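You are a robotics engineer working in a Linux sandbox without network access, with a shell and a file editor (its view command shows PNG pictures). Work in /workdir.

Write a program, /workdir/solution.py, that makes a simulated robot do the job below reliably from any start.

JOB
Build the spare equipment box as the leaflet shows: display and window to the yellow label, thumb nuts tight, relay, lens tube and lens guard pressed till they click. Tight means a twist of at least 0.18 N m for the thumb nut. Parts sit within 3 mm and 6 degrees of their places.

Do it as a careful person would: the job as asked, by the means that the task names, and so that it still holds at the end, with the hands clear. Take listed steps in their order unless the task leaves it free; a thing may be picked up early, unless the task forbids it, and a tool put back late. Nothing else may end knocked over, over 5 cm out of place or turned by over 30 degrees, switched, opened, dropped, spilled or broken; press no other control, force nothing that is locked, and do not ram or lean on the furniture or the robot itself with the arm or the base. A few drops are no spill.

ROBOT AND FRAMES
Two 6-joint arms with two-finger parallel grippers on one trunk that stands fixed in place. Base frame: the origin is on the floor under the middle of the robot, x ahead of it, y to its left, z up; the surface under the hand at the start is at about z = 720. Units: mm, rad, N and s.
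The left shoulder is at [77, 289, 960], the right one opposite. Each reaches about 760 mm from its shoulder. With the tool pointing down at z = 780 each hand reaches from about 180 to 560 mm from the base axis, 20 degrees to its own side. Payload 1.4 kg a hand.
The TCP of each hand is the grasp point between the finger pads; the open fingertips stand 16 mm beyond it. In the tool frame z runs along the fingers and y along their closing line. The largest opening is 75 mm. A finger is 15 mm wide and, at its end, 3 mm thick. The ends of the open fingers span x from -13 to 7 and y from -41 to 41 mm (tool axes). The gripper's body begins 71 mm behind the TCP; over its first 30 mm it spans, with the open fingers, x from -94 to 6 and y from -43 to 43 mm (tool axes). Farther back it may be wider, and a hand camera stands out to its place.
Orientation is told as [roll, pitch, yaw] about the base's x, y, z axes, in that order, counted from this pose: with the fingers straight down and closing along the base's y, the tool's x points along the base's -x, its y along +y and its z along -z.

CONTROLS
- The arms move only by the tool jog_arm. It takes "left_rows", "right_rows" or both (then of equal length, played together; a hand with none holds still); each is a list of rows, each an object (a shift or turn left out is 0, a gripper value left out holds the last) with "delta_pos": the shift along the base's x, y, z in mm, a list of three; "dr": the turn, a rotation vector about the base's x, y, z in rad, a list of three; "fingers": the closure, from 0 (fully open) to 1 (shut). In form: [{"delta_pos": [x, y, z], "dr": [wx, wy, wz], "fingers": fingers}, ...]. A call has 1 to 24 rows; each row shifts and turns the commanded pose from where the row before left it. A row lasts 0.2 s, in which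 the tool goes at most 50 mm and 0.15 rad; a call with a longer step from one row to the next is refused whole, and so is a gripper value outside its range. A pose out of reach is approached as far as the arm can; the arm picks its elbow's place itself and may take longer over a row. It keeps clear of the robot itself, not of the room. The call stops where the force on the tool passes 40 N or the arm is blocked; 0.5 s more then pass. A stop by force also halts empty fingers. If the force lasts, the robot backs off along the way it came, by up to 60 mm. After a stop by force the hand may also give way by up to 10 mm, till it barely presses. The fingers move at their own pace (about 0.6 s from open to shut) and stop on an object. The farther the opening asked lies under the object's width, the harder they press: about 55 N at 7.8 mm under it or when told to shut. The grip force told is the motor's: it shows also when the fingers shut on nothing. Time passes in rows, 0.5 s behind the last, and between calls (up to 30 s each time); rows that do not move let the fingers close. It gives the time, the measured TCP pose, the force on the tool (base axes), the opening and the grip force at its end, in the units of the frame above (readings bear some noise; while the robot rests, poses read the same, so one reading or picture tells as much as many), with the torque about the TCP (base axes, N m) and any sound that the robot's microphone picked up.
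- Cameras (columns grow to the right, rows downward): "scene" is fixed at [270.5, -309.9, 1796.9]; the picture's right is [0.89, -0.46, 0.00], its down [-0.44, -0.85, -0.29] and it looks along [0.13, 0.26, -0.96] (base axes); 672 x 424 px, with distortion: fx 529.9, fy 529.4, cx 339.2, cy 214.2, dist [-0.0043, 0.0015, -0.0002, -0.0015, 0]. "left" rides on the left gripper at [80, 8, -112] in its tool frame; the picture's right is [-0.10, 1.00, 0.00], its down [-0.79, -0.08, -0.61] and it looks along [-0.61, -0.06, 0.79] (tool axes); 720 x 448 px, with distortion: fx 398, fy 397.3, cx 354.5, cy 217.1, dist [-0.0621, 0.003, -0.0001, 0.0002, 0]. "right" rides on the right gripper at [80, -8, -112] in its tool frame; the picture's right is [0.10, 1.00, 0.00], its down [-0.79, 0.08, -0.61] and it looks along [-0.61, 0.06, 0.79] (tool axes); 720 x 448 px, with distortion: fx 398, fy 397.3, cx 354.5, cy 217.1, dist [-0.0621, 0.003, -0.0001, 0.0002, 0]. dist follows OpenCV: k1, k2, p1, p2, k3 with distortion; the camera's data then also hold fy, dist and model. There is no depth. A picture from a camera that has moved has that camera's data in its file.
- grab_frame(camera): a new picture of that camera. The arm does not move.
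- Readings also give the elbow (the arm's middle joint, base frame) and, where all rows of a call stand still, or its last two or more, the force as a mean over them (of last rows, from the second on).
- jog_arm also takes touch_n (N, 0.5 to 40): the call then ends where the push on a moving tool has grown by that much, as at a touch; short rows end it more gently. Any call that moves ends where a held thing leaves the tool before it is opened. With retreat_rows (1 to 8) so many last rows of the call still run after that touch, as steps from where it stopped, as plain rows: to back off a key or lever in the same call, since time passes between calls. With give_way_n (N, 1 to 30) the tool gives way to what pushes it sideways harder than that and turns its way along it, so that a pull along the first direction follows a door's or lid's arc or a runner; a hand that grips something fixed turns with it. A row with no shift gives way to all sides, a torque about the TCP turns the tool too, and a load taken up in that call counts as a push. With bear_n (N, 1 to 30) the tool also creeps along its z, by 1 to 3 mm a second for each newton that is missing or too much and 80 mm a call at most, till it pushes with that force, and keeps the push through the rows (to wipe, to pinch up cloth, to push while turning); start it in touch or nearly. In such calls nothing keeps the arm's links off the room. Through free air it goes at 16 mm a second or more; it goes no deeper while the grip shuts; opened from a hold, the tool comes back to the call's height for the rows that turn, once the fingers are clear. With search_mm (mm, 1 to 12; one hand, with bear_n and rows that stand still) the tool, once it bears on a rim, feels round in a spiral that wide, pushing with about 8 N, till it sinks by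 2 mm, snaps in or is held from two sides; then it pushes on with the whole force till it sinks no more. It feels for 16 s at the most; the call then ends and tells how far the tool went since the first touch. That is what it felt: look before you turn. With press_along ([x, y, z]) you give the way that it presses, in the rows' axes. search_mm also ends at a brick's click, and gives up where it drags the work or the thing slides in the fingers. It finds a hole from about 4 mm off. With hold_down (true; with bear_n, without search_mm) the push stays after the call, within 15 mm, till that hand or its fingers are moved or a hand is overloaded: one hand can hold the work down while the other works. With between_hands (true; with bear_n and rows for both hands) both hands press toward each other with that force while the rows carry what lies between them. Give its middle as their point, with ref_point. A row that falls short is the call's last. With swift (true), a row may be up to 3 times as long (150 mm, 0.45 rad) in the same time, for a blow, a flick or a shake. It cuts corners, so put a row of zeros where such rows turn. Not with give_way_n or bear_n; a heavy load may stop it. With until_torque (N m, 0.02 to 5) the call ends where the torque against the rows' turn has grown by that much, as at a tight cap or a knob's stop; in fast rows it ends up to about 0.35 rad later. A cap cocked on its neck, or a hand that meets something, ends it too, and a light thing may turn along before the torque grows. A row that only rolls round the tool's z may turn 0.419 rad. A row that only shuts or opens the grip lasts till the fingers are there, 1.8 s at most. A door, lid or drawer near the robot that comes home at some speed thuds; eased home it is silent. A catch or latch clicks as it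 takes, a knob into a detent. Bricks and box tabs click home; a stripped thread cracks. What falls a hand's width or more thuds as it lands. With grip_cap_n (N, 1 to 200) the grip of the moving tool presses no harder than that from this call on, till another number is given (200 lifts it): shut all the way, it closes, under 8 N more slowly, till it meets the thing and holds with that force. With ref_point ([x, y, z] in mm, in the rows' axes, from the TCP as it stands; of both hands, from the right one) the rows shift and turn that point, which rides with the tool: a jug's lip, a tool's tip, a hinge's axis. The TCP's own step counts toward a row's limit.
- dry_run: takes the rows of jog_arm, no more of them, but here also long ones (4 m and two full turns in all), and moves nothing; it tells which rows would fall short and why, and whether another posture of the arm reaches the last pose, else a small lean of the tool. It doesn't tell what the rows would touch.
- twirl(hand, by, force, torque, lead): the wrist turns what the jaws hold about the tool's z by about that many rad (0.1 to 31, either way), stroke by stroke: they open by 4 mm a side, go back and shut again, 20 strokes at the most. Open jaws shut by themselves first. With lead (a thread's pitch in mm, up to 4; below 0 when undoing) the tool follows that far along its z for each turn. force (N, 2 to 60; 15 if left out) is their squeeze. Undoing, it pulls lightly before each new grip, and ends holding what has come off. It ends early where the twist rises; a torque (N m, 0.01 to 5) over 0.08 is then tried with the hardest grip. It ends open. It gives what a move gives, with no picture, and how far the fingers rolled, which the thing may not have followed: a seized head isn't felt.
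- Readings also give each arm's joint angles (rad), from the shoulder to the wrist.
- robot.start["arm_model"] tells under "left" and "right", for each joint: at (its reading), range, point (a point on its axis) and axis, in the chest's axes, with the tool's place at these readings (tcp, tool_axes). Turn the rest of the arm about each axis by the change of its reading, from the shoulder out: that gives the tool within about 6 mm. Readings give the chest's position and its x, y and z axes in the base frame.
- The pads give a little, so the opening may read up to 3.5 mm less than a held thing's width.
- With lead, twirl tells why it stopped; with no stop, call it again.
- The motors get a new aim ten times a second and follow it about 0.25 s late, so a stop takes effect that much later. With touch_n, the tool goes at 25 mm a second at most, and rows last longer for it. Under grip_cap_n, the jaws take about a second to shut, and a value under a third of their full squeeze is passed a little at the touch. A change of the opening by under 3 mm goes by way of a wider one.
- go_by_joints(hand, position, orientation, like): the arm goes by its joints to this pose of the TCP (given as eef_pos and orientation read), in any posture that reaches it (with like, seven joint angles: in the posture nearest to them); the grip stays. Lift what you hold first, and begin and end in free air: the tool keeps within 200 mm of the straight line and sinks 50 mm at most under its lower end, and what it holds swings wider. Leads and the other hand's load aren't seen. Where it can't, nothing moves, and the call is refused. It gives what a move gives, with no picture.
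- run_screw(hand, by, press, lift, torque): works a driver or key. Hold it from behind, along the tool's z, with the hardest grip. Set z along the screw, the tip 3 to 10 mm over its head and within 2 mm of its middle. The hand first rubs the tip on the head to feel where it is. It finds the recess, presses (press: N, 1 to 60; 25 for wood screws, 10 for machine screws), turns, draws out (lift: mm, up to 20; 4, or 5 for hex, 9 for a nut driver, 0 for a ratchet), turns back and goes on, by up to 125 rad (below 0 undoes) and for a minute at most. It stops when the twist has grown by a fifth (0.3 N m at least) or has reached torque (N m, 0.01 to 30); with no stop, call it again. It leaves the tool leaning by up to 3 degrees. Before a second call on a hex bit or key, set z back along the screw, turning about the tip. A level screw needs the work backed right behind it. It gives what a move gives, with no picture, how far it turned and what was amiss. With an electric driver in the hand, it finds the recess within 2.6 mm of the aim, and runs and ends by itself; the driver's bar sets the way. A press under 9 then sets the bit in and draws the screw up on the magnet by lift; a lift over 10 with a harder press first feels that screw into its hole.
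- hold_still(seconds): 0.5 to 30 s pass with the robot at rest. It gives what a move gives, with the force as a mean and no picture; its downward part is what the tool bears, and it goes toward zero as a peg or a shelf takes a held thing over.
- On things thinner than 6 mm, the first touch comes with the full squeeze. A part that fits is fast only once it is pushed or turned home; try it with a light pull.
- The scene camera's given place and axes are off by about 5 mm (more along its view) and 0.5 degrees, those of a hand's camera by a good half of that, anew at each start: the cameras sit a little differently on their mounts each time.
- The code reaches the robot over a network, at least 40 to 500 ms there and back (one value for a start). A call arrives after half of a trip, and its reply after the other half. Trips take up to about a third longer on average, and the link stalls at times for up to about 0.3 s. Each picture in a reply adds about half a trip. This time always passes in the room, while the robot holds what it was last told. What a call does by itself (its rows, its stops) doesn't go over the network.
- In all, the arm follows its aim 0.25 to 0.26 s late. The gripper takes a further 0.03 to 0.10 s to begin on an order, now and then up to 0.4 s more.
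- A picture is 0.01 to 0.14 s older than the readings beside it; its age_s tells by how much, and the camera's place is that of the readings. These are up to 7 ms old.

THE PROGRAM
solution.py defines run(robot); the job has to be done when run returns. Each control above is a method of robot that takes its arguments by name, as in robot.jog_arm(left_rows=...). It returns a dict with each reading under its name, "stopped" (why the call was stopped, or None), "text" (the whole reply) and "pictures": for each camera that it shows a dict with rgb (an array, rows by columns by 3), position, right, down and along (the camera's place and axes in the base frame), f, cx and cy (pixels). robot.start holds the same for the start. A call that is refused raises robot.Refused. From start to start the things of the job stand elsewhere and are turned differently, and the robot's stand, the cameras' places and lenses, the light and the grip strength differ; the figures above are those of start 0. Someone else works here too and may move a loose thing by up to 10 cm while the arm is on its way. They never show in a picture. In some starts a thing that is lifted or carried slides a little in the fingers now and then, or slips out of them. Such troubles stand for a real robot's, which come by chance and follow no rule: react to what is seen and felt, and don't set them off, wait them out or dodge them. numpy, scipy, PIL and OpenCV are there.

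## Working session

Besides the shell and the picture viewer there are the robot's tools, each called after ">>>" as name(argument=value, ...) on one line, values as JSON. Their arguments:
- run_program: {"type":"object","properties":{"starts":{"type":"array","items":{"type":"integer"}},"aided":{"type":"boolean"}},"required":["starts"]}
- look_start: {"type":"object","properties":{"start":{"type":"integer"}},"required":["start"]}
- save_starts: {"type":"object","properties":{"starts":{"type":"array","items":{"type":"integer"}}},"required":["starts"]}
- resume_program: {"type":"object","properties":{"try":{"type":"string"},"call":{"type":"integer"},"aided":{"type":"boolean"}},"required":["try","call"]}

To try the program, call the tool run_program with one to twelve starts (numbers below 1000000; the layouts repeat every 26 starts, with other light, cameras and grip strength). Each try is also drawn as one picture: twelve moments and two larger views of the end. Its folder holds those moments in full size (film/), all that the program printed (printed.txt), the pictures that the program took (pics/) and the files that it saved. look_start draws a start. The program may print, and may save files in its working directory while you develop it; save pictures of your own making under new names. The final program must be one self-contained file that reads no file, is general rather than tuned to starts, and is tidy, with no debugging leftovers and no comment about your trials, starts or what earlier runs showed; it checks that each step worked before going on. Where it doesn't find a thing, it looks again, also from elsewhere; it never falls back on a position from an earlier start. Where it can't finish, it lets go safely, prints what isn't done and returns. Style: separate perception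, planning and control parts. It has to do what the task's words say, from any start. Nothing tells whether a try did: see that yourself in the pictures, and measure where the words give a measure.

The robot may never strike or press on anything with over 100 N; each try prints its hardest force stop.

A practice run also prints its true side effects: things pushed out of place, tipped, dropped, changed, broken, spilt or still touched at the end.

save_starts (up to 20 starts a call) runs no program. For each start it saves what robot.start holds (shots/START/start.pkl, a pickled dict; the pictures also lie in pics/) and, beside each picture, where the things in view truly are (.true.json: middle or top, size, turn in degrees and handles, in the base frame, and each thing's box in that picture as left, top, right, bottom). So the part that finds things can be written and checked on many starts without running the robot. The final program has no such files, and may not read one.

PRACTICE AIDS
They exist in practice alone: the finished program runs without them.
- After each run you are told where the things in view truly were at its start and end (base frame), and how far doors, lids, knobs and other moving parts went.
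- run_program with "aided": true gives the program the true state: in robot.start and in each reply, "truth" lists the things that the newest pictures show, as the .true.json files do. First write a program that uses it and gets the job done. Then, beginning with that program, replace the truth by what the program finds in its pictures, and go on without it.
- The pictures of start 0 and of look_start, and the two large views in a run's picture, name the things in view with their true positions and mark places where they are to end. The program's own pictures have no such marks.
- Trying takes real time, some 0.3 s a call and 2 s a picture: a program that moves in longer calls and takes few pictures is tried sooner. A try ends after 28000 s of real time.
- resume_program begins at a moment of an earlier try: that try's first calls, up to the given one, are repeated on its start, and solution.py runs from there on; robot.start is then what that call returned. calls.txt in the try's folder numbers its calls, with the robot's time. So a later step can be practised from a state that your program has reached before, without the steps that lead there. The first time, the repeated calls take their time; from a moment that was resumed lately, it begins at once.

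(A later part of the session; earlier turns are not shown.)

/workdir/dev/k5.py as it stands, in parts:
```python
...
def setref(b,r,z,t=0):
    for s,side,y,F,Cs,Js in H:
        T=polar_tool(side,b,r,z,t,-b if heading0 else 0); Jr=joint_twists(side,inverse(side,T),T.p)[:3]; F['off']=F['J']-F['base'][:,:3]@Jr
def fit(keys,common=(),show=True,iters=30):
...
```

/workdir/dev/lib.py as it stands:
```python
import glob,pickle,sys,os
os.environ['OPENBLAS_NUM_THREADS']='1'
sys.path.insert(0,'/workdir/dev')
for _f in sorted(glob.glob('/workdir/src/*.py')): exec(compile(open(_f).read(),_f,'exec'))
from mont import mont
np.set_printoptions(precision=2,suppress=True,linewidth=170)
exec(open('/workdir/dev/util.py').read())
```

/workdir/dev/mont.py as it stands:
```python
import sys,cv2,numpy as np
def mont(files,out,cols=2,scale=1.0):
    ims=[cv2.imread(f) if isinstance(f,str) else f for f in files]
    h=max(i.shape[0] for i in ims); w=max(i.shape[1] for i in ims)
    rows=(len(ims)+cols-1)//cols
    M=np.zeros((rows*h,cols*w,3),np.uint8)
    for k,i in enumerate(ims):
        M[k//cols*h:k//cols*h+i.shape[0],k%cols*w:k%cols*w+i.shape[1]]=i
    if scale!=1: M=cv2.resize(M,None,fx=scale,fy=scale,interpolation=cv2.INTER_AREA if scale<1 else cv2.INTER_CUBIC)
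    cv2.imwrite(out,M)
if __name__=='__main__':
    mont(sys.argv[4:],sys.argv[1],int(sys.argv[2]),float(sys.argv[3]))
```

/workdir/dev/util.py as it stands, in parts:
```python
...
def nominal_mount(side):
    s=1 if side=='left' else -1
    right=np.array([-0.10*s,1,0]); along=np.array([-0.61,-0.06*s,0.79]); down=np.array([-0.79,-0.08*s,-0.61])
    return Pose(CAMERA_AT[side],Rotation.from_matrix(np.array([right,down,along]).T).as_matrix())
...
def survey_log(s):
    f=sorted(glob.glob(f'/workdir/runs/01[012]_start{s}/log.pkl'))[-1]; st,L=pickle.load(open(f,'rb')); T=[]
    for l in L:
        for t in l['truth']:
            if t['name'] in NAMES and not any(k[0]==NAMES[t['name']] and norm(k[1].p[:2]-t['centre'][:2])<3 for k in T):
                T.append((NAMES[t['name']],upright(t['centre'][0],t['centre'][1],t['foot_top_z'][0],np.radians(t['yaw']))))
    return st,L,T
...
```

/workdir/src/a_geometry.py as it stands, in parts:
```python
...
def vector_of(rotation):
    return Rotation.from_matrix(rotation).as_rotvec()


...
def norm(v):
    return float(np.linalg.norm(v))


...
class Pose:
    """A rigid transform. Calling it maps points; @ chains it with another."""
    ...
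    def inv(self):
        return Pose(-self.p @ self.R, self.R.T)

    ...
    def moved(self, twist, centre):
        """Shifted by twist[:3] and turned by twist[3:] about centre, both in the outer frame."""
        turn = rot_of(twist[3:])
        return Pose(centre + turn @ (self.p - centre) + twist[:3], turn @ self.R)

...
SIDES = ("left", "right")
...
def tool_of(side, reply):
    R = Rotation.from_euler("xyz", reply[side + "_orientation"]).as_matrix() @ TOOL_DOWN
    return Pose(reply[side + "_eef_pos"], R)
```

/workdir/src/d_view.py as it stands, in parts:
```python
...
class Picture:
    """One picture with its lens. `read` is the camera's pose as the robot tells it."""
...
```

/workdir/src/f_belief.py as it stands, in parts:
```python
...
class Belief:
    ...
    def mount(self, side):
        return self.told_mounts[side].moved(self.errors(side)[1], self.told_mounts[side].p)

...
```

```bash
cd /workdir && cat > dev/t19.py <<'E'
exec(open('/workdir/dev/lib.py').read())
for s in (28,29):
  st,L,T=survey_log(s)
  for side in SIDES:
    N=nominal_mount(side)
    for o,pic in [(st,st['pictures'][side])]+[(l['o'],l['pic']) for l in L[1:] if l['cam']==side][5:12:2]:
        tool=tool_of(side,o); cam=Picture(pic,side).read; M=tool.inv()@cam
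        print(s,side,'yaw %4.0f tilt %3.0f'%(np.degrees(tool.yaw),180-np.degrees(tool.lean) if hasattr(tool,'lean') else 0),'tool-frame',M.p-N.p,np.degrees(vector_of(M.R@N.R.T)),'world',tool.R@(M.p-N.p),np.degrees(tool.R@vector_of(M.R@N.R.T)))
E
python dev/t19.py
```

```text
28 left yaw -148 tilt   0 tool-frame [ 1.54 -0.48  0.21] [ 0.09 -0.08 -0.2 ] world [-1.54 -0.48 -0.21] [-0.09 -0.09  0.2 ]
28 left yaw   -6 tilt  32 tool-frame [ 1.27 -0.57 -0.57] [ 0.09 -0.02 -0.22] world [-1.43 -0.43 -0.19] [-0.2  -0.    0.13]
28 left yaw -173 tilt   0 tool-frame [-0.27 -2.    0.57] [ 0.17 -0.13 -0.09] world [-1.95 -0.52 -0.58] [-0.15  0.15  0.09]
28 left yaw  -32 tilt  32 tool-frame [ 0.86 -1.28 -0.71] [ 0.02 -0.02 -0.23] world [-1.61 -0.52  0.16] [-0.13  0.06  0.19]
28 left yaw  -86 tilt  17 tool-frame [-0.14 -1.83 -0.12] [ 0.04 -0.11 -0.26] world [-1.82 -0.23  0.16] [-0.12  0.11  0.24]
28 right yaw  109 tilt   0 tool-frame [ 0.06 -0.38  0.55] [-0.01 -0.07  0.08] world [-0.06 -0.38 -0.55] [ 0.01 -0.07 -0.08]
28 right yaw    6 tilt  32 tool-frame [ 0.04 -0.21  0.49] [-0.11 -0.04  0.04] world [ 0.25 -0.18 -0.44] [ 0.11 -0.03  0.02]
28 right yaw   83 tilt   0 tool-frame [0.47 0.48 0.84] [-0.18  0.12  0.09] world [-0.53 -0.4  -0.84] [-0.1   0.19 -0.09]
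28 right yaw   31 tilt  31 tool-frame [ 0.3  -0.18  0.63] [-0.05 -0.02  0.03] world [ 0.15 -0.11 -0.69] [0.06 0.02 0.  ]
28 right yaw   86 tilt  17 tool-frame [0.56 0.18 0.62] [-0.08 -0.06  0.1 ] world [-0.21 -0.34 -0.76] [ 0.07  0.1  -0.07]
29 left yaw  152 tilt   0 tool-frame [-1.56  0.92  0.04] [-0.06 -0.05 -0.03] world [ 1.56  0.91 -0.05] [ 0.06 -0.05  0.03]
29 left yaw   -6 tilt  31 tool-frame [-1.    0.87  0.82] [ 0.03 -0.16 -0.02] world [ 1.36  0.74 -0.19] [-0.05 -0.15  0.  ]
29 left yaw   65 tilt   0 tool-frame [0.73 1.45 0.1 ] [ 0.03  0.05 -0.03] world [ 1.35  0.9  -0.09] [0.04 0.04 0.03]
29 left yaw  -31 tilt  31 tool-frame [-0.48  1.4   0.32] [-0.   -0.1   0.01] world [ 1.22  0.9  -0.02] [-0.05 -0.08 -0.  ]
29 left yaw  -87 tilt  17 tool-frame [ 1.03  1.29 -0.16] [-0.    0.01 -0.02] world [ 1.21  1.13 -0.15] [0.01 0.   0.02]
29 right yaw    0 tilt   0 tool-frame [0.47 0.66 0.58] [-0.07 -0.14  0.25] world [-0.47  0.66 -0.58] [ 0.07 -0.14 -0.25]
29 right yaw    6 tilt  32 tool-frame [1.08 0.17 0.36] [-0.14 -0.05  0.17] world [-0.74  0.1  -0.87] [ 0.22 -0.03 -0.07]
29 right yaw   46 tilt   0 tool-frame [-0.31  0.55  0.57] [ 0.08 -0.13  0.21] world [-0.5   0.38 -0.57] [ 0.12 -0.1  -0.21]
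29 right yaw   31 tilt  32 tool-frame [0.12 1.04 0.14] [-0.05 -0.19  0.19] world [-0.56  0.87 -0.18] [ 0.22 -0.09 -0.13]
29 right yaw   86 tilt  17 tool-frame [-0.09  0.52  0.52] [ 0.09 -0.09  0.2 ] world [-0.5   0.28 -0.47] [ 0.09 -0.03 -0.22]
```

```bash
cd /workdir
cat dev/k5.py dev/t10.py; sed -n 1,60p dev/mock.py
```

```text
exec(open('/workdir/dev/lib.py').read())
from scipy.optimize import minimize
from scipy.linalg import block_diag
deg=np.pi/180; rows=np.load('dev/cache/k3.npy'); H=[]
def jz(side,q,X,last):
    J=-joint_twists(side,q,X)[2]/1000; J[last+1:]=0; return J
for n,x in enumerate(rows):
    s=26+n//2; side=SIDES[n%2]; sg=SIGN[side]; rec=pickle.load(open(f'dev/cache/cam{s}.pkl','rb')); y=[];F=[];Cs=[];Js=[]
    for r in rec:
        if r['side']!=side: continue
        told=Pose(*r['told']); q=r['q']; e=x[:6]*[0,0,0,1,1,1]; tool=forward(side,q+e)@forward(side,q).inv()@Pose(*r['read'])@told.inv(); pred=tool@told; m=Pose(*r['pose'])
        J=joint_twists(side,q+e/2,(forward(side,q+e/2)@told).p); res=np.r_[m.p-pred.p,vector_of(m.R@pred.R.T)]+J@e
        J=joint_twists(side,q+e,pred.p); res=np.r_[m.p-pred.p,vector_of(m.R@pred.R.T)]+J@e
        pts=arm_points(side,q); rad=rot_z(q[0]); tw=lambda d:np.r_[d,0,0,0]
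        ta,tb,tc=jz(side,q,pts[2],1),jz(side,q,pts[3],2),jz(side,q,tool((-30,0,-90)),5)
        base=np.array([tw(a) for a in np.eye(3)]+[np.r_[np.cross(a,pred.p-[440,ARM_BASE[side][1],800]),a] for a in np.eye(3)[:2]]).T
        f={'J':J,'mount':np.kron(np.eye(2),tool.R),'base':base,'mbase':base*[1,sg,1,sg,1],'moff':J*[sg,1,1,1,sg,sg],
           'grav':np.column_stack([J[:,1]*ta[1],J[:,1]*tb[1],J[:,1]*tc[1],J[:,2]*tb[2],J[:,2]*tc[2],J[:,3]*tc[3],J[:,4]*tc[4],J[:,5]*tc[5]]),
           'grav2':(J*(ta+tb+tc))[:,1:5],'grav1':(J*tc)[:,1:5],
           'gain':J*(q-[0,0.8,1.1,1.0,0,0]),'back':J*np.tanh((q-r['prev'])/0.02),'mmount':np.kron(np.eye(2),tool.R)*[1,sg,1,sg,1,sg],
           'link':np.array([tw(rad[:,0]),tw(rad[:,1])]+[tw(unit(pts[i+1]-pts[i])) for i in (1,2,3)]).T}
        y.append(res); F.append(f); Cs.append(r['C']); Js.append(J)
    H.append((s,side,np.concatenate(y),{k:np.vstack([f[k] for f in F]) for k in F[0]},Cs,Js))
init={'off':np.array([.4,.4,.4,2,1.5,2])*deg,'mount':np.array([2.5,2.5,3,.005,.005,.005]),'drift':np.ones(6)*.06*deg,'grav2':np.ones(4)*.3*deg,'gain':np.ones(6)*.002,'base':np.array([1,1,1,.003,.003]),'link':np.ones(5)*.5}
def setref(b,r,z,t=0):
    for s,side,y,F,Cs,Js in H:
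        T=polar_tool(side,b,r,z,t,-b if heading0 else 0); Jr=joint_twists(side,inverse(side,T),T.p)[:3]; F['off']=F['J']-F['base'][:,:3]@Jr
def fit(keys,common=(),show=True,iters=30):
    sizes=[len(init[k]) for k in keys]; x0=np.log(np.concatenate([init[k] for k in keys]))
    def run(x,ret=False):
        v=dict(zip(keys,np.split(np.exp(2*x),np.cumsum(sizes)[:-1]))); tot=0; Ks=[]; g=np.zeros_like(x); nc=sum(H[0][3][k].shape[1] for k in common); A=np.zeros((nc,nc)); b=np.zeros(nc)
        for s,side,y,F,Cs,Js in H:
            K=block_diag(*[C+(J*v['drift'])@J.T for C,J in zip(Cs,Js)])
            for k in keys:
                if k!='drift': K+=(F[k]*v[k])@F[k].T
            Ki=np.linalg.inv(K); Ks.append((Ki,np.linalg.slogdet(K)[1]))
            if nc: X=np.hstack([F[k] for k in common]); A+=X.T@Ki@X; b+=X.T@Ki@y
        beta=np.linalg.solve(A+1e-9*np.eye(nc),b) if nc else b; chi=[]
        for (s,side,y,F,Cs,Js),(Ki,ld) in zip(H,Ks):
            r=y-(np.hstack([F[k] for k in common])@beta if nc else 0); a=Ki@r; tot+=0.5*(r@a+ld); W=Ki-np.outer(a,a); chi.append(r@a/len(r)); gg=[]
            for k in keys:
                if k=='drift': gg.append(sum(np.einsum('ij,ik,kj->j',J,W[6*i:6*i+6,6*i:6*i+6],J) for i,J in enumerate(Js))*v[k])
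                else: gg.append(np.einsum('ij,ij->j',F[k],W@F[k])*v[k])
            g+=np.concatenate(gg)
        if ret: return v,beta,np.sqrt(np.diag(np.linalg.inv(A+1e-9*np.eye(nc)))) if nc else b,chi
        return tot,g
    o=minimize(run,x0,jac=True,method='L-BFGS-B',options=dict(maxiter=iters)); v,beta,sd,chi=run(o.x,True)
    print(keys,common,round(o.fun,1),'chi max',np.sort(chi)[-4:])
    if not show: return
    m=np.array([1,1,1,57.3,57.3,57.3]); sc={'mount':m,'mmount':m,'base':m[:5],'mbase':m[:5],'link':1,'gain':100}
    for k in keys: print('   ',k,np.sqrt(v[k])*sc.get(k,57.3))
    i=0
    for k in common: n=H[0][3][k].shape[1]; print('    mean',k,beta[i:i+n]*sc.get(k,57.3),'+-',sd[i:i+n]*sc.get(k,57.3)); i+=n
K=['off','mount','drift','base']
if __name__=='__main__':
  for heading0,b,r,z in ((0,0,380,800),(0,0,260,960),(1,0.3,270,960),(0,0.3,270,960),(0,0,330,880)):
    setref(b,r,z); print(heading0,b,r,z,end=' '); fit(K,['grav','back','mbase','moff'],b==0 and z==800,12)
exec(open('/workdir/dev/lib.py').read())
exec(open('/workdir/dev/harness.py').read()); exec(open('/workdir/dev/cheat.py').read())
cl=stub_clutter()
for s in map(int,sys.argv[1:]):
    st,L,T=survey_log(s); B=Belief(told_mounts(st)); B.mean[:48]=pickle.load(open(f'/workdir/dev/cache/true{s}.pkl','rb'))[1][:48]
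    for n,p in T: B.put([t for t in B.of_kind(n) if t.where=='lost'][0],p)
    room=lambda w:Room(cl,{t:B.pose(t) for t in B.standing() if t is not w})
    br=B.of_kind('bracket')[0]; t0=time.time(); d=plan_drag(B,room(br),br)
    print(s,len(T),short(d),round(time.time()-t0,1))
    bad=[]
    for t in B.standing():
        if t is br: continue
        g=grips_at(B,room(t),t,B.pose(t))
        if not g or g[0].blockers: bad.append((short(t),B.pose(t).p.round(),short(g[0]) if g else None))
    for b in bad: print('    ',*b)
# kinematic stand-in for the robot with a flat-colour ray caster; only for exercising code paths
COL={'damper':(28,28,30),'sleeve':(190,195,200),'nut':(170,135,40),'cell':(30,130,60),'drier':(70,100,135),'relay':(215,110,35),'tube':(170,40,40),'guard':(215,180,25),
     'gauge':(175,178,182),'plate':(20,80,175),'bracket':(150,152,156),'hood':(165,167,172),'junk':(150,110,70)}
class MockRefused(Exception): pass
class Mock:
    Refused=MockRefused
    def __init__(s,start,things,mean,seed=0,junk=()):
        s.start=start; s.B=Belief(told_mounts(start)); s.B.mean[:48]=mean[:48]; s.rng=np.random.default_rng(seed)
        for side in SIDES: s.B.errors(side)[2]=0
        s.things=[[k,p,None] for k,p in things]; s.junk=list(junk); s.t=0.; s.cmd={d:tool_of(d,start) for d in SIDES}; s.read=dict(s.cmd); s.open={d:75. for d in SIDES}; s.held={d:None for d in SIDES}
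        s.rays={}; s.events=[]; s.hook=None; s.turned={}
    def true(s,side,read=None):
        read=read or s.read[side]; return s.B.true_tool(side,read,inverse(side,read))
    def reply(s,text='',stopped=None):
        o={'t':s.t,'stopped':stopped,'text':text,'pictures':{}}
        for d in SIDES:
            r=s.read[d]; q=inverse(d,r); g=SIGN[d]
            o.update({d+'_eef_pos':r.p.round(1).tolist(),d+'_orientation':Rotation.from_matrix(r.R@TOOL_DOWN).as_euler('xyz').tolist(),d+'_ft_force':[0,0,0],d+'_moment':[0,0,0],d+'_opening':s.open[d],d+'_grip_force':0,
                      d+'_joint angles':[g*q[0],q[1],0,q[2],q[3],g*q[4]+np.pi/2,g*q[5]]})
        return o
    def seat_under(s,th):
        k,p,_=th
        for seat in [x for step in LEAFLET for x in step if x.kind==k]:
            base=[t for t in s.things if t[0]==seat.base][0]
            if base[0]=='bracket' or base[2]:
                g=nearest_fit(k,base[1]@Pose(seat.at),p.yaw)
                if norm(g.p[:2]-p.p[:2])<9 and p.p[2]>g.p[2]-15: return seat,g
        return None,None
    def floor(s,th):
        seat,g=s.seat_under(th)
        if seat is None: return TABLE_Z
        inside=norm(g.p[:2]-th[1].p[:2])<1.0 or th[1].p[2]<g.p[2]+seat.entry-1
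        return g.p[2]+(seat.entry if not inside else seat.entry-3 if seat.finish=='screw' and not s.turned.get(id(th)) else 0)
    def goto(s,d,read):
        h=s.held[d]
        if h and h[0][0]=='bracket':
            a,b=s.true(d)(PINCH),s.true(d,read)(PINCH); ps=dragged(h[0][1],h[1],h[0][1]((*h[1],0))[:2]+(b-a)[:2],2)
            if ps: h[0][1]=ps[-1]
        elif h:
            f=s.floor(h[0]); p=s.true(d,read)@h[1]
            if p.p[2]<f: read=read.raised(f-p.p[2]); p=s.true(d,read)@h[1]
            h[0][1]=p
        s.read[d]=read; s.collide(d)
    def collide(s,d):
        T=s.true(d); pts=T(np.vstack([finger_points(s.open[d])[::2],body_points(d)[::3]])); h=s.held[d]
        for th in s.things:
            if (h and th is h[0]) or norm(th[1].p[:2]-T.p[:2])>260: continue
            if SHAPES[th[0]].distance(th[1].inv()(pts)).min()<-1.2: s.event(f'HIT {d} {th[0]}')
            if h and h[0][0]!='bracket' and not th[2] and th[0]!='bracket' and SHAPES[th[0]].distance(th[1].inv()(h[0][1](SHAPES[h[0][0]].skin))).min()<-1: s.event(f'LOAD {h[0][0]} HITS {th[0]}')
            if h and h[0][0]=='bracket' and SHAPES['bracket'].distance(h[0][1].inv()(th[1](SHAPES[th[0]].skin))).min()<-1: s.event(f'BRACKET HITS {th[0]}')
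        if pts[:,2].min()<TABLE_Z-1: s.event(f'HIT {d} table')
    def event(s,e):
        if not s.events or s.events[-1][1]!=e or s.t-s.events[-1][0]>5: s.events.append((round(s.t),e)); note('EVENT',e)
    def drop(s,d):
        th=s.held[d][0]; s.held[d]=None
        if th[0]!='bracket':
            seat,g=s.seat_under(th)
            if seat and s.floor(th)<g.p[2]+seat.entry-1: th[1],th[2]=g.raised(s.floor(th)-g.p[2]),seat
            else:
                if th[1].p[2]>TABLE_Z+6: s.event(f'DROP {th[0]} {th[1].p[2]-TABLE_Z:.0f}')
```

```bash
cd /workdir && python - <<'E'
s=open('dev/k5.py').read()
s=s.replace("    for r in rec:\n","""    LL=[l for l in survey_log(s)[1][1:] if l['cam']==side]; N=nominal_mount(side); st=survey_log(s)[0]
    Ms=[(tool_of(side,l['o'])@N,Picture(l['pic'],side).read) for l in LL]; dp=np.mean([b.p-a.p for a,b in Ms],0); dr=np.mean([vector_of(b.R@a.R.T) for a,b in Ms],0); OFFS.append(np.r_[dp,dr/deg])
    for r in rec:
""").replace("H=[]","H=[]; OFFS=[]; MODE=sys.argv[1]")
s=s.replace("told=Pose(*r['told']); q=r['q'];","""told=Pose(*r['told']); q=r['q']; r=dict(r)
        if MODE!='old':
            l=min(LL,key=lambda l:norm(np.array(l['pic']['position'])-r['read'][0])); told=N; c=tool_of(side,l['o'])@N if MODE=='tool' else Pose(*r['read']).moved(-np.r_[dp,dr],r['read'][0]); r['read']=(c.p,c.R)
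       """)
s=s[:s.index("if __name__")]+"""heading0=0; setref(0,390,780); print(np.std(OFFS,0),np.mean(OFFS,0)); fit(K,['grav','back','mbase','moff','mmount'],True,20)
"""
open('dev/k8.py','w').write(s)
E
for m in old tool; do (python dev/k8.py $m > /tmp/k8_$m.txt 2>&1 &) ; done; sleep 100; python dev/k8.py told > /tmp/k8_told.txt 2>&1; tail -n 20 /tmp/k8_*.txt
```

```text
==> /tmp/k8_old.txt <==
[0.81 0.71 0.29 0.08 0.06 0.12] [ 0.13  0.07 -0.37  0.01 -0.04 -0.02]
['off', 'mount', 'drift', 'base'] ['grav', 'back', 'mbase', 'moff', 'mmount'] -8880.5 chi max [1.53 1.56 1.64 3.35]
    off [0.42 0.32 0.05 2.05 1.5  2.01]
    mount [2.21 1.52 2.21 0.16 0.17 0.56]
    drift [0.06 0.01 0.01 0.03 0.   0.  ]
    base [0.9  0.84 0.67 0.15 0.32]
    mean grav [ 19.85 -15.36  -2.87  13.17   5.42   1.58   7.41   7.38] +- [11.55 11.23  0.67 10.95  1.13  0.62  1.27  6.65]
    mean back [-0.08 -0.03 -0.   -0.   -0.06 -0.03] +- [0.   0.   0.   0.   0.01 0.01]
    mean mbase [ 4.5  -0.3   4.48 -0.07 -0.79] +- [1.21 0.77 1.78 0.02 0.05]
    mean moff [-0.05  4.83 -4.39  0.4  -0.24  2.21] +- [0.06 2.91 2.55 0.44 0.21 1.3 ]
    mean mmount [-0.7  -4.87  1.74 -0.02 -0.02 -2.29] +- [0.36 2.76 0.51 0.02 0.03 1.27]

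==> /tmp/k8_told.txt <==
[0.81 0.71 0.29 0.08 0.06 0.12] [ 0.13  0.07 -0.37  0.01 -0.04 -0.02]
['off', 'mount', 'drift', 'base'] ['grav', 'back', 'mbase', 'moff', 'mmount'] -8994.5 chi max [1.56 1.59 1.64 3.41]
    off [0.42 0.3  0.03 2.05 1.5  1.91]
    mount [2.18 1.72 2.25 0.16 0.17 0.55]
    drift [0.06 0.01 0.02 0.02 0.   0.  ]
    base [0.39 0.24 0.73 0.14 0.32]
    mean grav [ 32.2  -27.16  -3.22  24.28   6.12   0.94   9.17   5.68] +- [11.47 11.16  0.66 10.86  1.13  0.62  1.28  6.38]
    mean back [-0.08 -0.04 -0.   -0.01 -0.05 -0.03] +- [0.   0.   0.   0.   0.01 0.01]
    mean mbase [ 4.78  0.21  6.88 -0.04 -0.84] +- [1.2  0.75 1.77 0.02 0.05]
    mean moff [-0.1   7.89 -6.84 -0.16 -0.28  2.99] +- [0.06 2.89 2.53 0.44 0.21 1.33]
    mean mmount [-0.79 -6.58  1.96 -0.01  0.   -3.01] +- [0.36 2.82 0.51 0.02 0.03 1.3 ]

==> /tmp/k8_tool.txt <==
[0.81 0.71 0.29 0.08 0.06 0.12] [ 0.13  0.07 -0.37  0.01 -0.04 -0.02]
['off', 'mount', 'drift', 'base'] ['grav', 'back', 'mbase', 'moff', 'mmount'] -8569.5 chi max [1.45 1.5  1.56 3.46]
    off [0.4  0.31 0.06 2.05 1.49 1.92]
    mount [2.13 1.78 2.26 0.17 0.17 0.53]
    drift [0.06 0.03 0.02 0.04 0.03 0.03]
    base [0.41 0.17 0.66 0.13 0.31]
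    mean grav [ 17.5  -15.21  -0.68  14.46   1.28   3.66   4.76   8.36] +- [12.36 12.04  0.8  11.78  1.38  0.74  1.54  7.45]
    mean back [-0.08 -0.03  0.01  0.01 -0.08 -0.02] +- [0.   0.01 0.01 0.   0.01 0.01]
    mean mbase [ 4.64 -0.3   3.79 -0.06 -0.8 ] +- [1.2  0.74 1.89 0.02 0.05]
    mean moff [-0.04  4.31 -3.65  0.35 -0.24 -1.01] +- [0.06 3.12 2.72 0.46 0.21 1.95]
    mean mmount [-0.19  2.27  0.98 -0.06 -0.13  1.05] +- [0.41 4.18 0.56 0.02 0.03 1.93]
```

```bash
cd /workdir && grep -n "told\|\.read\b" src/*.py dev/{mock,util,harness,cheat,m}.py | grep -v "p_hand\|s\.read\[" | cut -c1-220; sed -n 60,140p dev/mock.py
```

```text
src/a_geometry.py:172:    """A tool pose told from the arm's first axis. Bearing and roll count towards the other arm."""
src/d_view.py:15:        self.read = Pose(data["position"], Rotation.from_matrix(axes).as_matrix())
src/d_view.py:16:        self.pose, self.tool, self.maps = self.read, None, None
src/f_belief.py:38:    def __init__(self, told_mounts):
src/f_belief.py:39:        self.told_mounts = told_mounts
src/f_belief.py:63:        return self.told_mounts[side].moved(self.errors(side)[1], self.told_mounts[side].p)
src/f_belief.py:76:        picture.tool = self.true_tool(side, picture.read @ self.told_mounts[side].inv(), picture.joints)
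src/g_detect.py:5:# Colours are told against the table's: log(red / green), log(blue / green), log(brightness).
src/r_builder.py:8:def told_mounts(start):
src/r_builder.py:9:    return {side: tool_of(side, start).inv() @ Picture(start["pictures"][side], side).read for side in SIDES}
src/r_builder.py:16:        self.belief = Belief(told_mounts(robot.start))
src/r_builder.py:162:            behind = np.clip((readings[-1].p - hand.read.p) * (1, 1, 0), -25, 25)
dev/mock.py:8:        s.start=start; s.B=Belief(told_mounts(start)); s.B.mean[:48]=mean[:48]; s.rng=np.random.default_rng(seed)
dev/mock.py:10:        s.things=[[k,p,None] for k,p in things]; s.junk=list(junk); s.t=0.; s.cmd={d:tool_of(d,start) for d in SIDES}; s.read=dict(s.cmd); s.open={d:75. for d in SIDES}; s.held={d:None for d in SIDES}
dev/util.py:49:    told={sd:tool_of(sd,st).inv()@Picture(st['pictures'][sd],sd).read for sd in SIDES}
dev/util.py:52:        P=Picture(l['pic'],l['cam'],l['opening'],joints_of(l['cam'],l['o'])); mask_gripper(P,told[l['cam']]); Ps.append(P)
dev/util.py:53:    return st,told,Ps,T,Picture(L[0]['pic'],'scene')
dev/util.py:55:    st,told,Ps,T,S=survey_pics(s); poses,mean=pickle.load(open(f'/workdir/dev/cache/true{s}.pkl','rb'))
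dev/util.py:57:    return st,told,Ps,T,S
dev/util.py:75:    P.focal,P.centre,P.dist=l['lens']; P.read,P.pose,P.tool,P.maps,P.table=l['read'],l['pose'],l['tool'],None,l['table']
dev/util.py:79:    u=pickle.Unpickler(io.BytesIO(zlib.decompress(open(path,'rb').read()))); u.persistent_load=lambda n: None if n=='robot' else SHAPES[n[6:]] if n.startswith('shape:') else globals()[n]
dev/harness.py:69:        with open('looks.pkl','ab') as o: o.write(dumps(dict(call=D.calls,side=hand.side,rgb=cv2.imencode('.png',P.rgb)[1],lens=(P.focal,P.centre,P.dist),read=P.read,pose=P.pose,tool=P.tool,joints=P.joi
dev/m.py:2:exec(open('/workdir/dev/lib.py').read()); RESUME=None
dev/m.py:3:for f in ('harness','cheat','mock'): exec(compile(open(f'/workdir/dev/{f}.py').read(),f,'exec'))
dev/m.py:4:exec(compile(open(sys.argv[1]).read(),sys.argv[1],'exec')); STOP=99
                if th[1].p[2]>TABLE_Z+6: s.event(f'DROP {th[0]} {th[1].p[2]-TABLE_Z:.0f}')
                th[1],th[2]=upright(*th[1].p[:2],yaw=th[1].yaw),None
    def fingers(s,d,want):
        if s.held[d]:
            if want>s.open[d]+1.5: s.drop(d); s.open[d]=want
            return
        T=s.true(d); c=T(PINCH)
        if want<s.open[d]:
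            for th in s.things:
                for hold in HOLDS[th[0]]:
                    l=th[1].inv()(c)-(*hold.at,0); ok=hold.across is None or abs(np.sin(np.arctan2(T.R[1,1],T.R[0,1])-th[1].yaw-hold.across))<0.3
                    if ok and norm(l[:2])<7 and hold.floor<l[2]<hold.floor+25 and want<hold.width<s.open[d]+1:
                        if th[0]!='bracket': th[1]=th[1].shifted(T.R[:,1]*((c-th[1]((*hold.at,0)))@T.R[:,1])*(1,1,0))
                        s.held[d]=(th,hold.at if th[0]=='bracket' else T.inv()@th[1]); s.open[d]=hold.width-1.3; return
        s.open[d]=want
    def jog_arm(s,left_rows=None,right_rows=None,bear_n=None,search_mm=None,**k):
        text=''
        for d,rows in (('left',left_rows),('right',right_rows)):
            assert rows is None or 1<=len(rows)<=24
            for n,r in enumerate(rows or ()):
                dp,dr=np.array(r.get('delta_pos',(0,0,0)),float),np.array(r.get('dr',(0,0,0)),float)
                if norm(dp)>50 or norm(dr)>(0.419 if abs(unit(dr)@s.cmd[d].R[:,2])>0.99 else 0.15): raise MockRefused(f'row too long {dp} {dr}')
                if 'fingers' in r: s.fingers(d,75*(1-r['fingers']))
                c=Pose(s.cmd[d].p+dp,rot_of(dr)@s.cmd[d].R); q=inverse(d,c); s.t+=0.2
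                if q is None or abs(q[3])>1.5 or abs(q[5])>2.06: s.cmd[d]=s.read[d]; s.event('out of reach'); return s.reply('out of reach')
                s.cmd[d]=c; s.goto(d,c.shifted(s.rng.normal(size=3)*0.4) if norm(dp)>0 else s.read[d])
                if s.hook: s.hook(s,d)
            if rows and bear_n and s.held[d]:
                th=s.held[d][0]; seat,g=s.seat_under(th)
                if search_mm and seat and norm(g.p[:2]-th[1].p[:2])<search_mm: s.goto(d,s.read[d].shifted((g.p-th[1].p)*(1,1,0)))
                s.goto(d,s.read[d].raised(-80)); s.cmd[d]=s.read[d]; text='sound: a click' if seat and seat.finish=='click' else ''
        s.t+=0.7; return s.reply(text)
    def twirl(s,hand,by,**k):
        s.t+=20
        if s.held[hand]: s.turned[id(s.held[hand][0])]=1; s.goto(hand,s.read[hand].raised(-20)); s.drop(hand)
        s.open[hand]=33; s.cmd[hand]=s.read[hand]; return s.reply('the twist rose')
    def hold_still(s,seconds): s.t+=seconds; return s.reply()
    def grab_frame(s,camera):
        s.t+=0.3; data=dict(s.start['pictures'][camera]); P=Picture(data,camera)
        if camera!='scene':
            c=s.read[camera]@s.B.told_mounts[camera]; data.update(position=c.p,right=c.R[:,0],down=c.R[:,1],along=c.R[:,2]); P.pose=s.true(camera)@s.B.mount(camera)
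        h,w=P.rgb.shape[:2]
        if camera not in s.rays: s.rays[camera]=P.rays(np.stack(np.meshgrid(np.arange(w),np.arange(h)),-1).astype(float)).astype(np.float32)
        im=np.empty((h,w,3),np.float32); im[:]=(98,128,108); depth=np.full((h,w),1e9,np.float32); R=s.rays[camera]
        for shape,pose,kind in [(SHAPES[k],p,k) for k,p,_ in s.things]+s.junk:
            if not in_view(P,shape,pose): continue
            cam=pose.inv()@P.pose
            for n,(solid,hull) in enumerate(zip(shape.solids,shape.hulls)):
                u=P.project(pose(hull)); x0,y0=np.maximum(u.min(0)-3,0).astype(int); x1,y1=np.minimum(u.max(0)+4,(w,h)).astype(int)
                if x1<=x0 or y1<=y0: continue
                way=R[y0:y1,x0:x1].reshape(-1,3)@cam.R.T; a,b=solid.span(cam.p,way); X=cam.p+way*a[:,None]; top=X[:,2]>hull[:,2].max()-0.02
                shade=np.where(top,1.15,0.62 if isinstance(solid,Cylinder) else np.where(np.abs(np.abs(X[:,0]-hull[:,0].mean())-np.ptp(hull[:,0])/2)<0.02,0.55,0.8))*(0.55 if n and kind in('plate','bracket') else 0.2 if n and kind=='hood' else 1)
                col=shade[:,None]*np.array(COL[kind])
                if kind=='drier': col[top]=(215,215,215)
                if kind=='gauge' and n: col=shade[:,None]*np.array(COL['tube'])
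                for m in shape.marks:
                    if isinstance(m,Ring): col[top&(np.abs(X[:,2]-m.z)<0.1)&(np.hypot(X[:,0]-m.x,X[:,1]-m.y)<m.r)]*=0.3
                front=~top&(X[:,1]<hull[:,1].min()+0.02)&(np.abs(X[:,0])<25)&(n==0)
                if kind=='bracket': col[front&(X[:,2]>5)&(X[:,2]<16)]=(150,125,25)
                if kind=='gauge': col[front&(X[:,2]>10)&(X[:,2]<30)]=(20,25,25)
                ok=((a<b)&(a>5)).reshape(y1-y0,-1)&(a.reshape(y1-y0,-1)<depth[y0:y1,x0:x1])
                depth[y0:y1,x0:x1][ok]=a.reshape(ok.shape)[ok]; im[y0:y1,x0:x1][ok]=col.reshape(*ok.shape,3)[ok]
        if camera!='scene':
            P.opening=s.open[camera]; mask_gripper(P,s.B.mount(camera),0); im[P.free==0]=25
        data['rgb']=np.clip(cv2.GaussianBlur(im,(0,0),0.8),0,255).astype(np.uint8); o=s.reply(); o['pictures']={camera:data}
        inv={v:k for k,v in NAMES.items()}
        o['truth']=[dict(name=inv[k],centre=p(SHAPES[k].middle*(0,0,1)).round(1).tolist(),foot_top_z=[round(p.p[2],1),round(p.p[2]+SHAPES[k].height,1)],yaw=round(np.degrees(p.yaw),1),tilt=round(np.degrees(p.lean))) for k,p,_ in s.things]
        return o
def mock_for(n,seed=0):
    st,L,T=survey_log(n); f=f'/workdir/dev/cache/full{n}.pkl'
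    if os.path.exists(f): T=[(k,Pose(p,R)) for k,p,R in pickle.load(open(f,'rb'))]
    return Mock(st,T,pickle.load(open(f'/workdir/dev/cache/true{n}.pkl','rb'))[1],seed)
```

```bash
cd /workdir && cat src/k_room.py src/l_grips.py
```

```text
# ======================================================================================
# Planning: free space
# ======================================================================================

FLOOR = Grid((20, -800), (900, 760), 1.0)
FIXED = "fixed"
ROBOT_BODY = [Box((-100, -425, 0), (170, 425, 155)), Cylinder(70, 0, 300, 60, 300), Cylinder(70, 0, 300, 60, -300)]
# Clearances: level, upright.
FINGER_MARGIN, BODY_MARGIN, TRAVEL_MARGIN = (2, 1.4), (7, 5), (16, 14)


def disc(radius):
    return cv2.getStructuringElement(cv2.MORPH_ELLIPSE, (2 * int(radius) + 1,) * 2)


def floor_cells(points):
    """Rows and columns on the floor's grid."""
    cells = np.clip(np.round(FLOOR.cells(points)).astype(int), 0, np.array(FLOOR.size) - 1)
    return cells[..., 1], cells[..., 0]


def paint_hull(image, corners, value, grow=0):
    outline = cv2.convexHull(np.round(FLOOR.cells(corners) * 16).astype(np.int32))
    cv2.fillConvexPoly(image, outline, value, shift=4)
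    if grow:
        cv2.polylines(image, [outline], True, value, 2 * grow, shift=4)


class Clutter:
    """What is not part of the job: how high it stands over the table, and where the table is bare."""

    def __init__(self, heights, bare):
        self.bare = bare
        for solid in ROBOT_BODY:
            paint_hull(heights, solid.corners(), solid.corners()[:, 2].max())
        self.heights = {level: cv2.dilate(heights, disc(level)) for level, _ in (FINGER_MARGIN, BODY_MARGIN, TRAVEL_MARGIN)}

    def rim(self):
        """Points along the outline of all that stands on the table."""
        outlines = cv2.findContours((self.heights[FINGER_MARGIN[0]] > 0).astype(np.uint8), cv2.RETR_LIST, cv2.CHAIN_APPROX_NONE)[0]
        places = FLOOR.place(*np.vstack([np.zeros((1, 2))] + [outline[::8, 0] for outline in outlines]).T)
        return np.column_stack([places, np.full(len(places), TABLE_Z)])


class Room:
    """Height maps of the table with parts on it. What clears them also clears them from straight above."""

    def __init__(self, clutter, poses):
        self.clutter = clutter
        hulls = [(pose(hull), thing) for thing, pose in poses.items() for hull in thing.shape.hulls]
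        hulls.sort(key=lambda entry: entry[0][:, 2].max())
        self.owners = [FIXED] + [thing for _, thing in hulls]
        self.tops = np.array([TABLE_Z] + [corners[:, 2].max() for corners, _ in hulls])
        self.maps = {level: np.zeros(FLOOR.size[::-1], np.uint8) for level in clutter.heights}
        for (level, image), (number, (corners, _)) in itertools.product(self.maps.items(), enumerate(hulls, 1)):
            paint_hull(image, corners, number, level)

    def blockers(self, points, margin):
        """The parts that come within the margin of these points; FIXED stands for all else."""
        level, gap = margin
        cells, low = floor_cells(points), points[:, 2] - gap
        numbers = self.maps[level][cells]
        found = {self.owners[n] for n in np.unique(numbers[low < self.tops[numbers]])}
        return found | ({FIXED} if (low < TABLE_Z + self.clutter.heights[level][cells]).any() else set())

    def hand_blockers(self, side, tool, opening):
        return self.blockers(tool(finger_points(opening)), FINGER_MARGIN) | self.blockers(tool(body_points(side)), BODY_MARGIN)

    def clearance(self, reserved=()):
        """For each cell, the distance to the nearest part, clutter, table edge or reserved hull."""
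        free = (self.clutter.bare & (self.maps[FINGER_MARGIN[0]] == 0)).astype(np.uint8)
        for corners in reserved:
            paint_hull(free, corners, 0)
        return cv2.distanceTransform(free, cv2.DIST_L2, 5)


@functools.cache
def one_finger():
    points = []
    for z in np.concatenate([np.arange(FINGER_TIP, -20, -3), np.arange(-20, -66, -5)]):
        far, thick = (np.interp(-z, -FINGER[:, 0], FINGER[:, n]) for n in (1, 2))
        step = 3.5 if z > -20 else 6
        points += [(x, y, z) for x in np.linspace(far, FINGER_FRONT, int((FINGER_FRONT - far) / step) + 2)
                   for y in np.linspace(0, thick, int(thick / step) + 2)]
    return np.array(points)


def finger_points(opening):
    finger = one_finger() + (0, opening / 2, 0)
    return np.vstack([finger, finger * (1, -1, 1)])


@functools.cache
def body_points(side):
    """Points on the gripper's body, the wrist, the camera's stalk and the camera."""
    x, y, z = CAMERA_AT[side]
    cube = Pose((x, y, z), rot_y(-0.657))(Box((-10, -10, -20), (10, 10, 0)).skin(10))
    boxes = Box((-94, -45, -101), (6, 45, -68)), Box((-84, -40, -205), (-4, 40, -101)), Box((0, y - 8, -140), (x, y + 8, -120))
    return np.vstack([cube, *(box.skin(12) for box in boxes)])


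def hand_touches(side, tool, opening, shape, pose):
    """Whether the open hand comes too near to this one shape."""
    local = pose.inv() @ tool
    return (shape.distance(local(finger_points(opening))).min() < 1.2
            or shape.distance(local(body_points(side))).min() < 6)


# ======================================================================================
# Planning: paths
# ======================================================================================

def joints_for(belief, side, tool):
    """The joint readings at which the hand truly has this pose, or None if it can't."""
    found = belief.joints_at(side, tool)
    return found[1] if found and all(map(within_limits, found)) else None


def between(a, b, share):
    return Pose(a.p + share * (b.p - a.p), rot_of(share * vector_of(b.R @ a.R.T)) @ a.R)


def lifted(belief, side, tool, level):
    """The pose raised to at least this level and drawn in until the arm reaches it with no less ease."""
    bearing, _ = polar_of(side, tool.p)
    found = belief.joints_at(side, tool)
    elbow = min(EASY_ELBOW, found[1][2] - 0.03) if found else EASY_ELBOW
    for back in range(0, 200, 10):
        raised = tool.raised(max(level - tool.p[2], 0)).shifted(rot_z(bearing) @ (-back, 0, 0))
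        joints = joints_for(belief, side, raised)
        if joints is not None and joints[2] > elbow:
            return raised
    return None


def viewpoints(belief, point, distance=330.0):
    """Sides and tool poses from which a point on the table shows well above the fingers, the best first."""
    found = []
    for side, roll in itertools.product(SIDES, (0.0, 0.9, -0.9)):
        for tilt in np.arange(-0.15, 0.7, 0.075)[np.r_[2, 1, 0, 3:12]]:
            axes = tool_axes(polar_of(side, point)[0] + roll, tilt)
            tool = Pose(point - axes @ (CAMERA_AT[side] + distance * rot_y(-0.45)[:, 2]), axes)
            joints = joints_for(belief, side, tool)
            if joints is not None and joints[2] > EASY_ELBOW and tool.p[0] > 215 and tool.p[2] > TABLE_Z + 150:
                found.append((abs(tilt) + 0.1 * abs(roll), side, tool))
                break
    return [entry[1:] for entry in sorted(found, key=lambda entry: entry[0])]


def plan_route(belief, room, side, start, goal, opening, load=()):
    """The lowest clear way across: the poses over start and goal between which the joints turn evenly.

    load holds the corners of what is carried, in the tool's frame."""
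    cloud = np.vstack([finger_points(opening)[::3], body_points(side)[::2], np.reshape(load, (-1, 3))])
    for level in np.arange(max(start.p[2], goal.p[2]) - 60, 1080, 15):
        ends = [lifted(belief, side, tool, level) for tool in (start, goal)]
        if None in ends:
            break
        a, b = (belief.joints_at(side, tool)[0] for tool in ends)
        across = (belief.frame(side) @ forward(side, q) for q in np.linspace(a, b, int(np.abs(b - a).max() / 0.03) + 2))
        slanted = [between(tool, end, share) for tool, end in zip((start, goal), ends)
                   for share in (0.25, 0.5, 0.75) if norm(tool.p[:2] - end.p[:2]) > 1]
        if not (any(room.blockers(tool(cloud), TRAVEL_MARGIN) for tool in across)
                or any(room.blockers(tool(cloud), FINGER_MARGIN) for tool in slanted)):
            return ends
    return None


# ======================================================================================
# Planning: grips
# ======================================================================================

@dataclass(frozen=True)
class Hold:
    """Where a part can be pinched. The fingers stay above `floor`; `across` is their closing line, if only one fits."""
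    width: float
    floor: float
    across: float = None
    at: tuple = (0.0, 0.0)
    cost: float = 0.0


ALONG_X, ALONG_Y = 0.0, np.pi / 2
HOLDS = {
    "damper": [Hold(20, 3.5)],
    "sleeve": [Hold(14, 22), Hold(14, 31, cost=0.5)],
    "nut": [Hold(25, 4.5)],
    "cell": [Hold(14, 14)],
    "drier": [Hold(18, 14)],
    "relay": [Hold(18, 14, ALONG_Y), Hold(24, 14, ALONG_X)],
    "tube": [Hold(16, 7)],
    "guard": [Hold(26, 3.5)],
    "gauge": [Hold(39.5, 18, ALONG_Y), Hold(9.5, 37, cost=3)],
    "plate": [Hold(46.7, 6.5, ALONG_Y, GAUGE_SEAT), Hold(23.4, 6.5, at=DRIER_SEAT, cost=3),
              Hold(19.6, 6.5, at=CELL_SEAT, cost=3)],
    "hood": [Hold(15, 53, ALONG_Y, (0.0, HOOD_HANDLE_Y)), Hold(44, 53, ALONG_X, (0.0, HOOD_HANDLE_Y), cost=0.5)],
    "bracket": [Hold(5, 27, at=stud) for stud in STUDS],
}
ORIENTED = ("plate", "gauge", "hood")
PINCH = np.array([0.5, 0.0, 9.0])
TILTS = np.radians([0, 10, 20, 28, 35, 41, 46, 50, 53, 56, 60, 64])
BUILD_TILTS = TILTS[:1]
HEADINGS = np.radians(np.arange(-105, 106, 15))
PICK_GAPS, RELEASE_GAPS = (10.0, 6.5, 4.0), (5.0, 3.0)


@dataclass
class Grip:
    side: str
    hold: Hold
    tilt: float
    heading: float
    tool: Pose
    opening: float
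    blockers: set
    cost: float
    key: tuple


def grip_tool(hold, pose, heading, tilt):
    axes = tool_axes(heading, tilt)
    height = hold.floor + 7 * np.cos(tilt) + 6.5 * abs(np.sin(tilt))
    return Pose(pose((*hold.at, height)) - axes @ PINCH, axes)


def make_grip(belief, room, thing, pose, side, hold, heading, tilt, gaps, rise):
    """This grip with its best opening, or None if the arm can't take it and rise from it.

    Two grips with the same key hold a part in the same way."""
    tool = grip_tool(hold, pose, heading, tilt)
    joints = [joints_for(belief, side, tool.raised(z)) for z in (0, rise)]
    if any(q is None for q in joints):
        return None
    bend = min(q[2] for q in joints) - STRAIGHT_ELBOW
    cost = hold.cost + 3 * abs(tilt) + 0.3 * joints[0][5] ** 2 + abs(joints[0][4]) + 6 * max(0.55 - bend, 0)
    key = side, hold, tilt, round(np.degrees(heading - pose.yaw)) % 360 if thing.kind in ORIENTED else 0
    best = None
    for number, gap in enumerate(gaps):
        opening = min(hold.width + 2 * gap, FULL_OPENING)
        blockers = room.hand_blockers(side, tool, opening)
        if FIXED not in blockers and not hand_touches(side, tool, opening, thing.shape, pose):
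            grip = Grip(side, hold, tilt, heading, tool, opening, blockers, cost + number + 10 * len(blockers), key)
            best = grip if best is None or grip.cost < best.cost else best
            if not blockers:
                break
    return best


def headings_for(side, hold, pose):
    if hold.across is None:
        return polar_of(side, pose((*hold.at, 0)))[0] + HEADINGS
    return pose.yaw + hold.across + np.array([-1, 1]) * np.pi / 2


def grips_at(belief, room, thing, pose, tilts=TILTS, gaps=PICK_GAPS, rise=50.0):
    """The grips that can take the part at this pose or leave it there, the best first."""
    grips = []
    for side, hold in itertools.product(SIDES, HOLDS[thing.kind]):
        for heading in headings_for(side, hold, pose):
            made = (make_grip(belief, room, thing, pose, side, hold, heading, tilt, gaps, rise) for tilt in tilts)
            grips += itertools.islice(filter(None, made), 3)
    return sorted(grips, key=lambda grip: grip.cost)


def best_by_key(grips):
    return {grip.key: grip for grip in reversed(grips) if not grip.blockers}


# ======================================================================================
# Planning: carrying a part
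# ======================================================================================

SPOT_GRID = Grid((230, -680), (710, 640), 12).points().reshape(-1, 2)
EASY_REACH = (260.0, 450.0)


@dataclass
class Move:
    """One hand takes a part with one grip and leaves it at a pose with the matching one."""
    thing: Thing
    pick: Grip
    place: Grip
    pose: Pose


def direct_move(thing, picks, places, pose):
    ends = best_by_key(places)
    moves = [Move(thing, pick, ends[key], pose) for key, pick in best_by_key(picks).items() if key in ends]
    return min(moves, key=lambda move: move.pick.cost + move.place.cost, default=None)


def free_spots(room, thing, giver, takers, reserved, near, most=14):
    """Places on the table for a part, within the giver's reach and as near to a taker as may be."""
    spare = room.clearance(reserved)[floor_cells(SPOT_GRID)] - thing.shape.radius
    reach = {side: np.linalg.norm(SPOT_GRID - ARM_BASE[side][:2], axis=1) for side in SIDES}
    awkward = {side: np.abs(r - np.clip(r, *EASY_REACH)) for side, r in reach.items()}
    cost = (np.minimum.reduce([awkward[side] for side in takers]) / 10 + awkward[giver] / 40
            + np.maximum(45 - spare, 0) / 5 + np.linalg.norm(SPOT_GRID - near[:2], axis=1) / 400)
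    spots = []
    for n in np.argsort(cost):
        if spare[n] > 10 and all(norm(SPOT_GRID[n] - spot) > 35 for spot in spots):
            spots.append(SPOT_GRID[n])
            if len(spots) == most:
                break
    return spots


def table_places(belief, room, thing, pose, pick, spot):
    """The ways in which a part held with this grip can be put down at a spot, the best first."""
    for turn in sorted(HEADINGS, key=abs):
        heading = polar_of(pick.side, spot)[0] + turn
        there = upright(*spot, yaw=pose.yaw + heading - pick.heading)
        place = make_grip(belief, room, thing, there, pick.side, pick.hold, heading, pick.tilt, RELEASE_GAPS[:1], 50.0)
        if place and not place.blockers:
            yield Move(thing, pick, place, there)


def table_move(belief, room, thing, picks, wanted=(), reserved=()):
    """A move to a free spot; if it can be, one where the part can next be taken with a wanted key."""
    pose, first = belief.pose(thing), None
    takers = {key[0] for key in wanted} or SIDES
    for pick in sorted(best_by_key(picks).values(), key=lambda grip: grip.cost + 4 * (grip.side not in takers))[:5]:
        for spot in free_spots(room, thing, pick.side, takers, reserved, pose.p):
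            for move in table_places(belief, room, thing, pose, pick, spot):
                first = first or move
                if not wanted or set(wanted) & set(best_by_key(grips_at(belief, room, thing, move.pose, BUILD_TILTS))):
                    return move
                if thing.kind not in ORIENTED + ("relay",):
                    break
    return first
```

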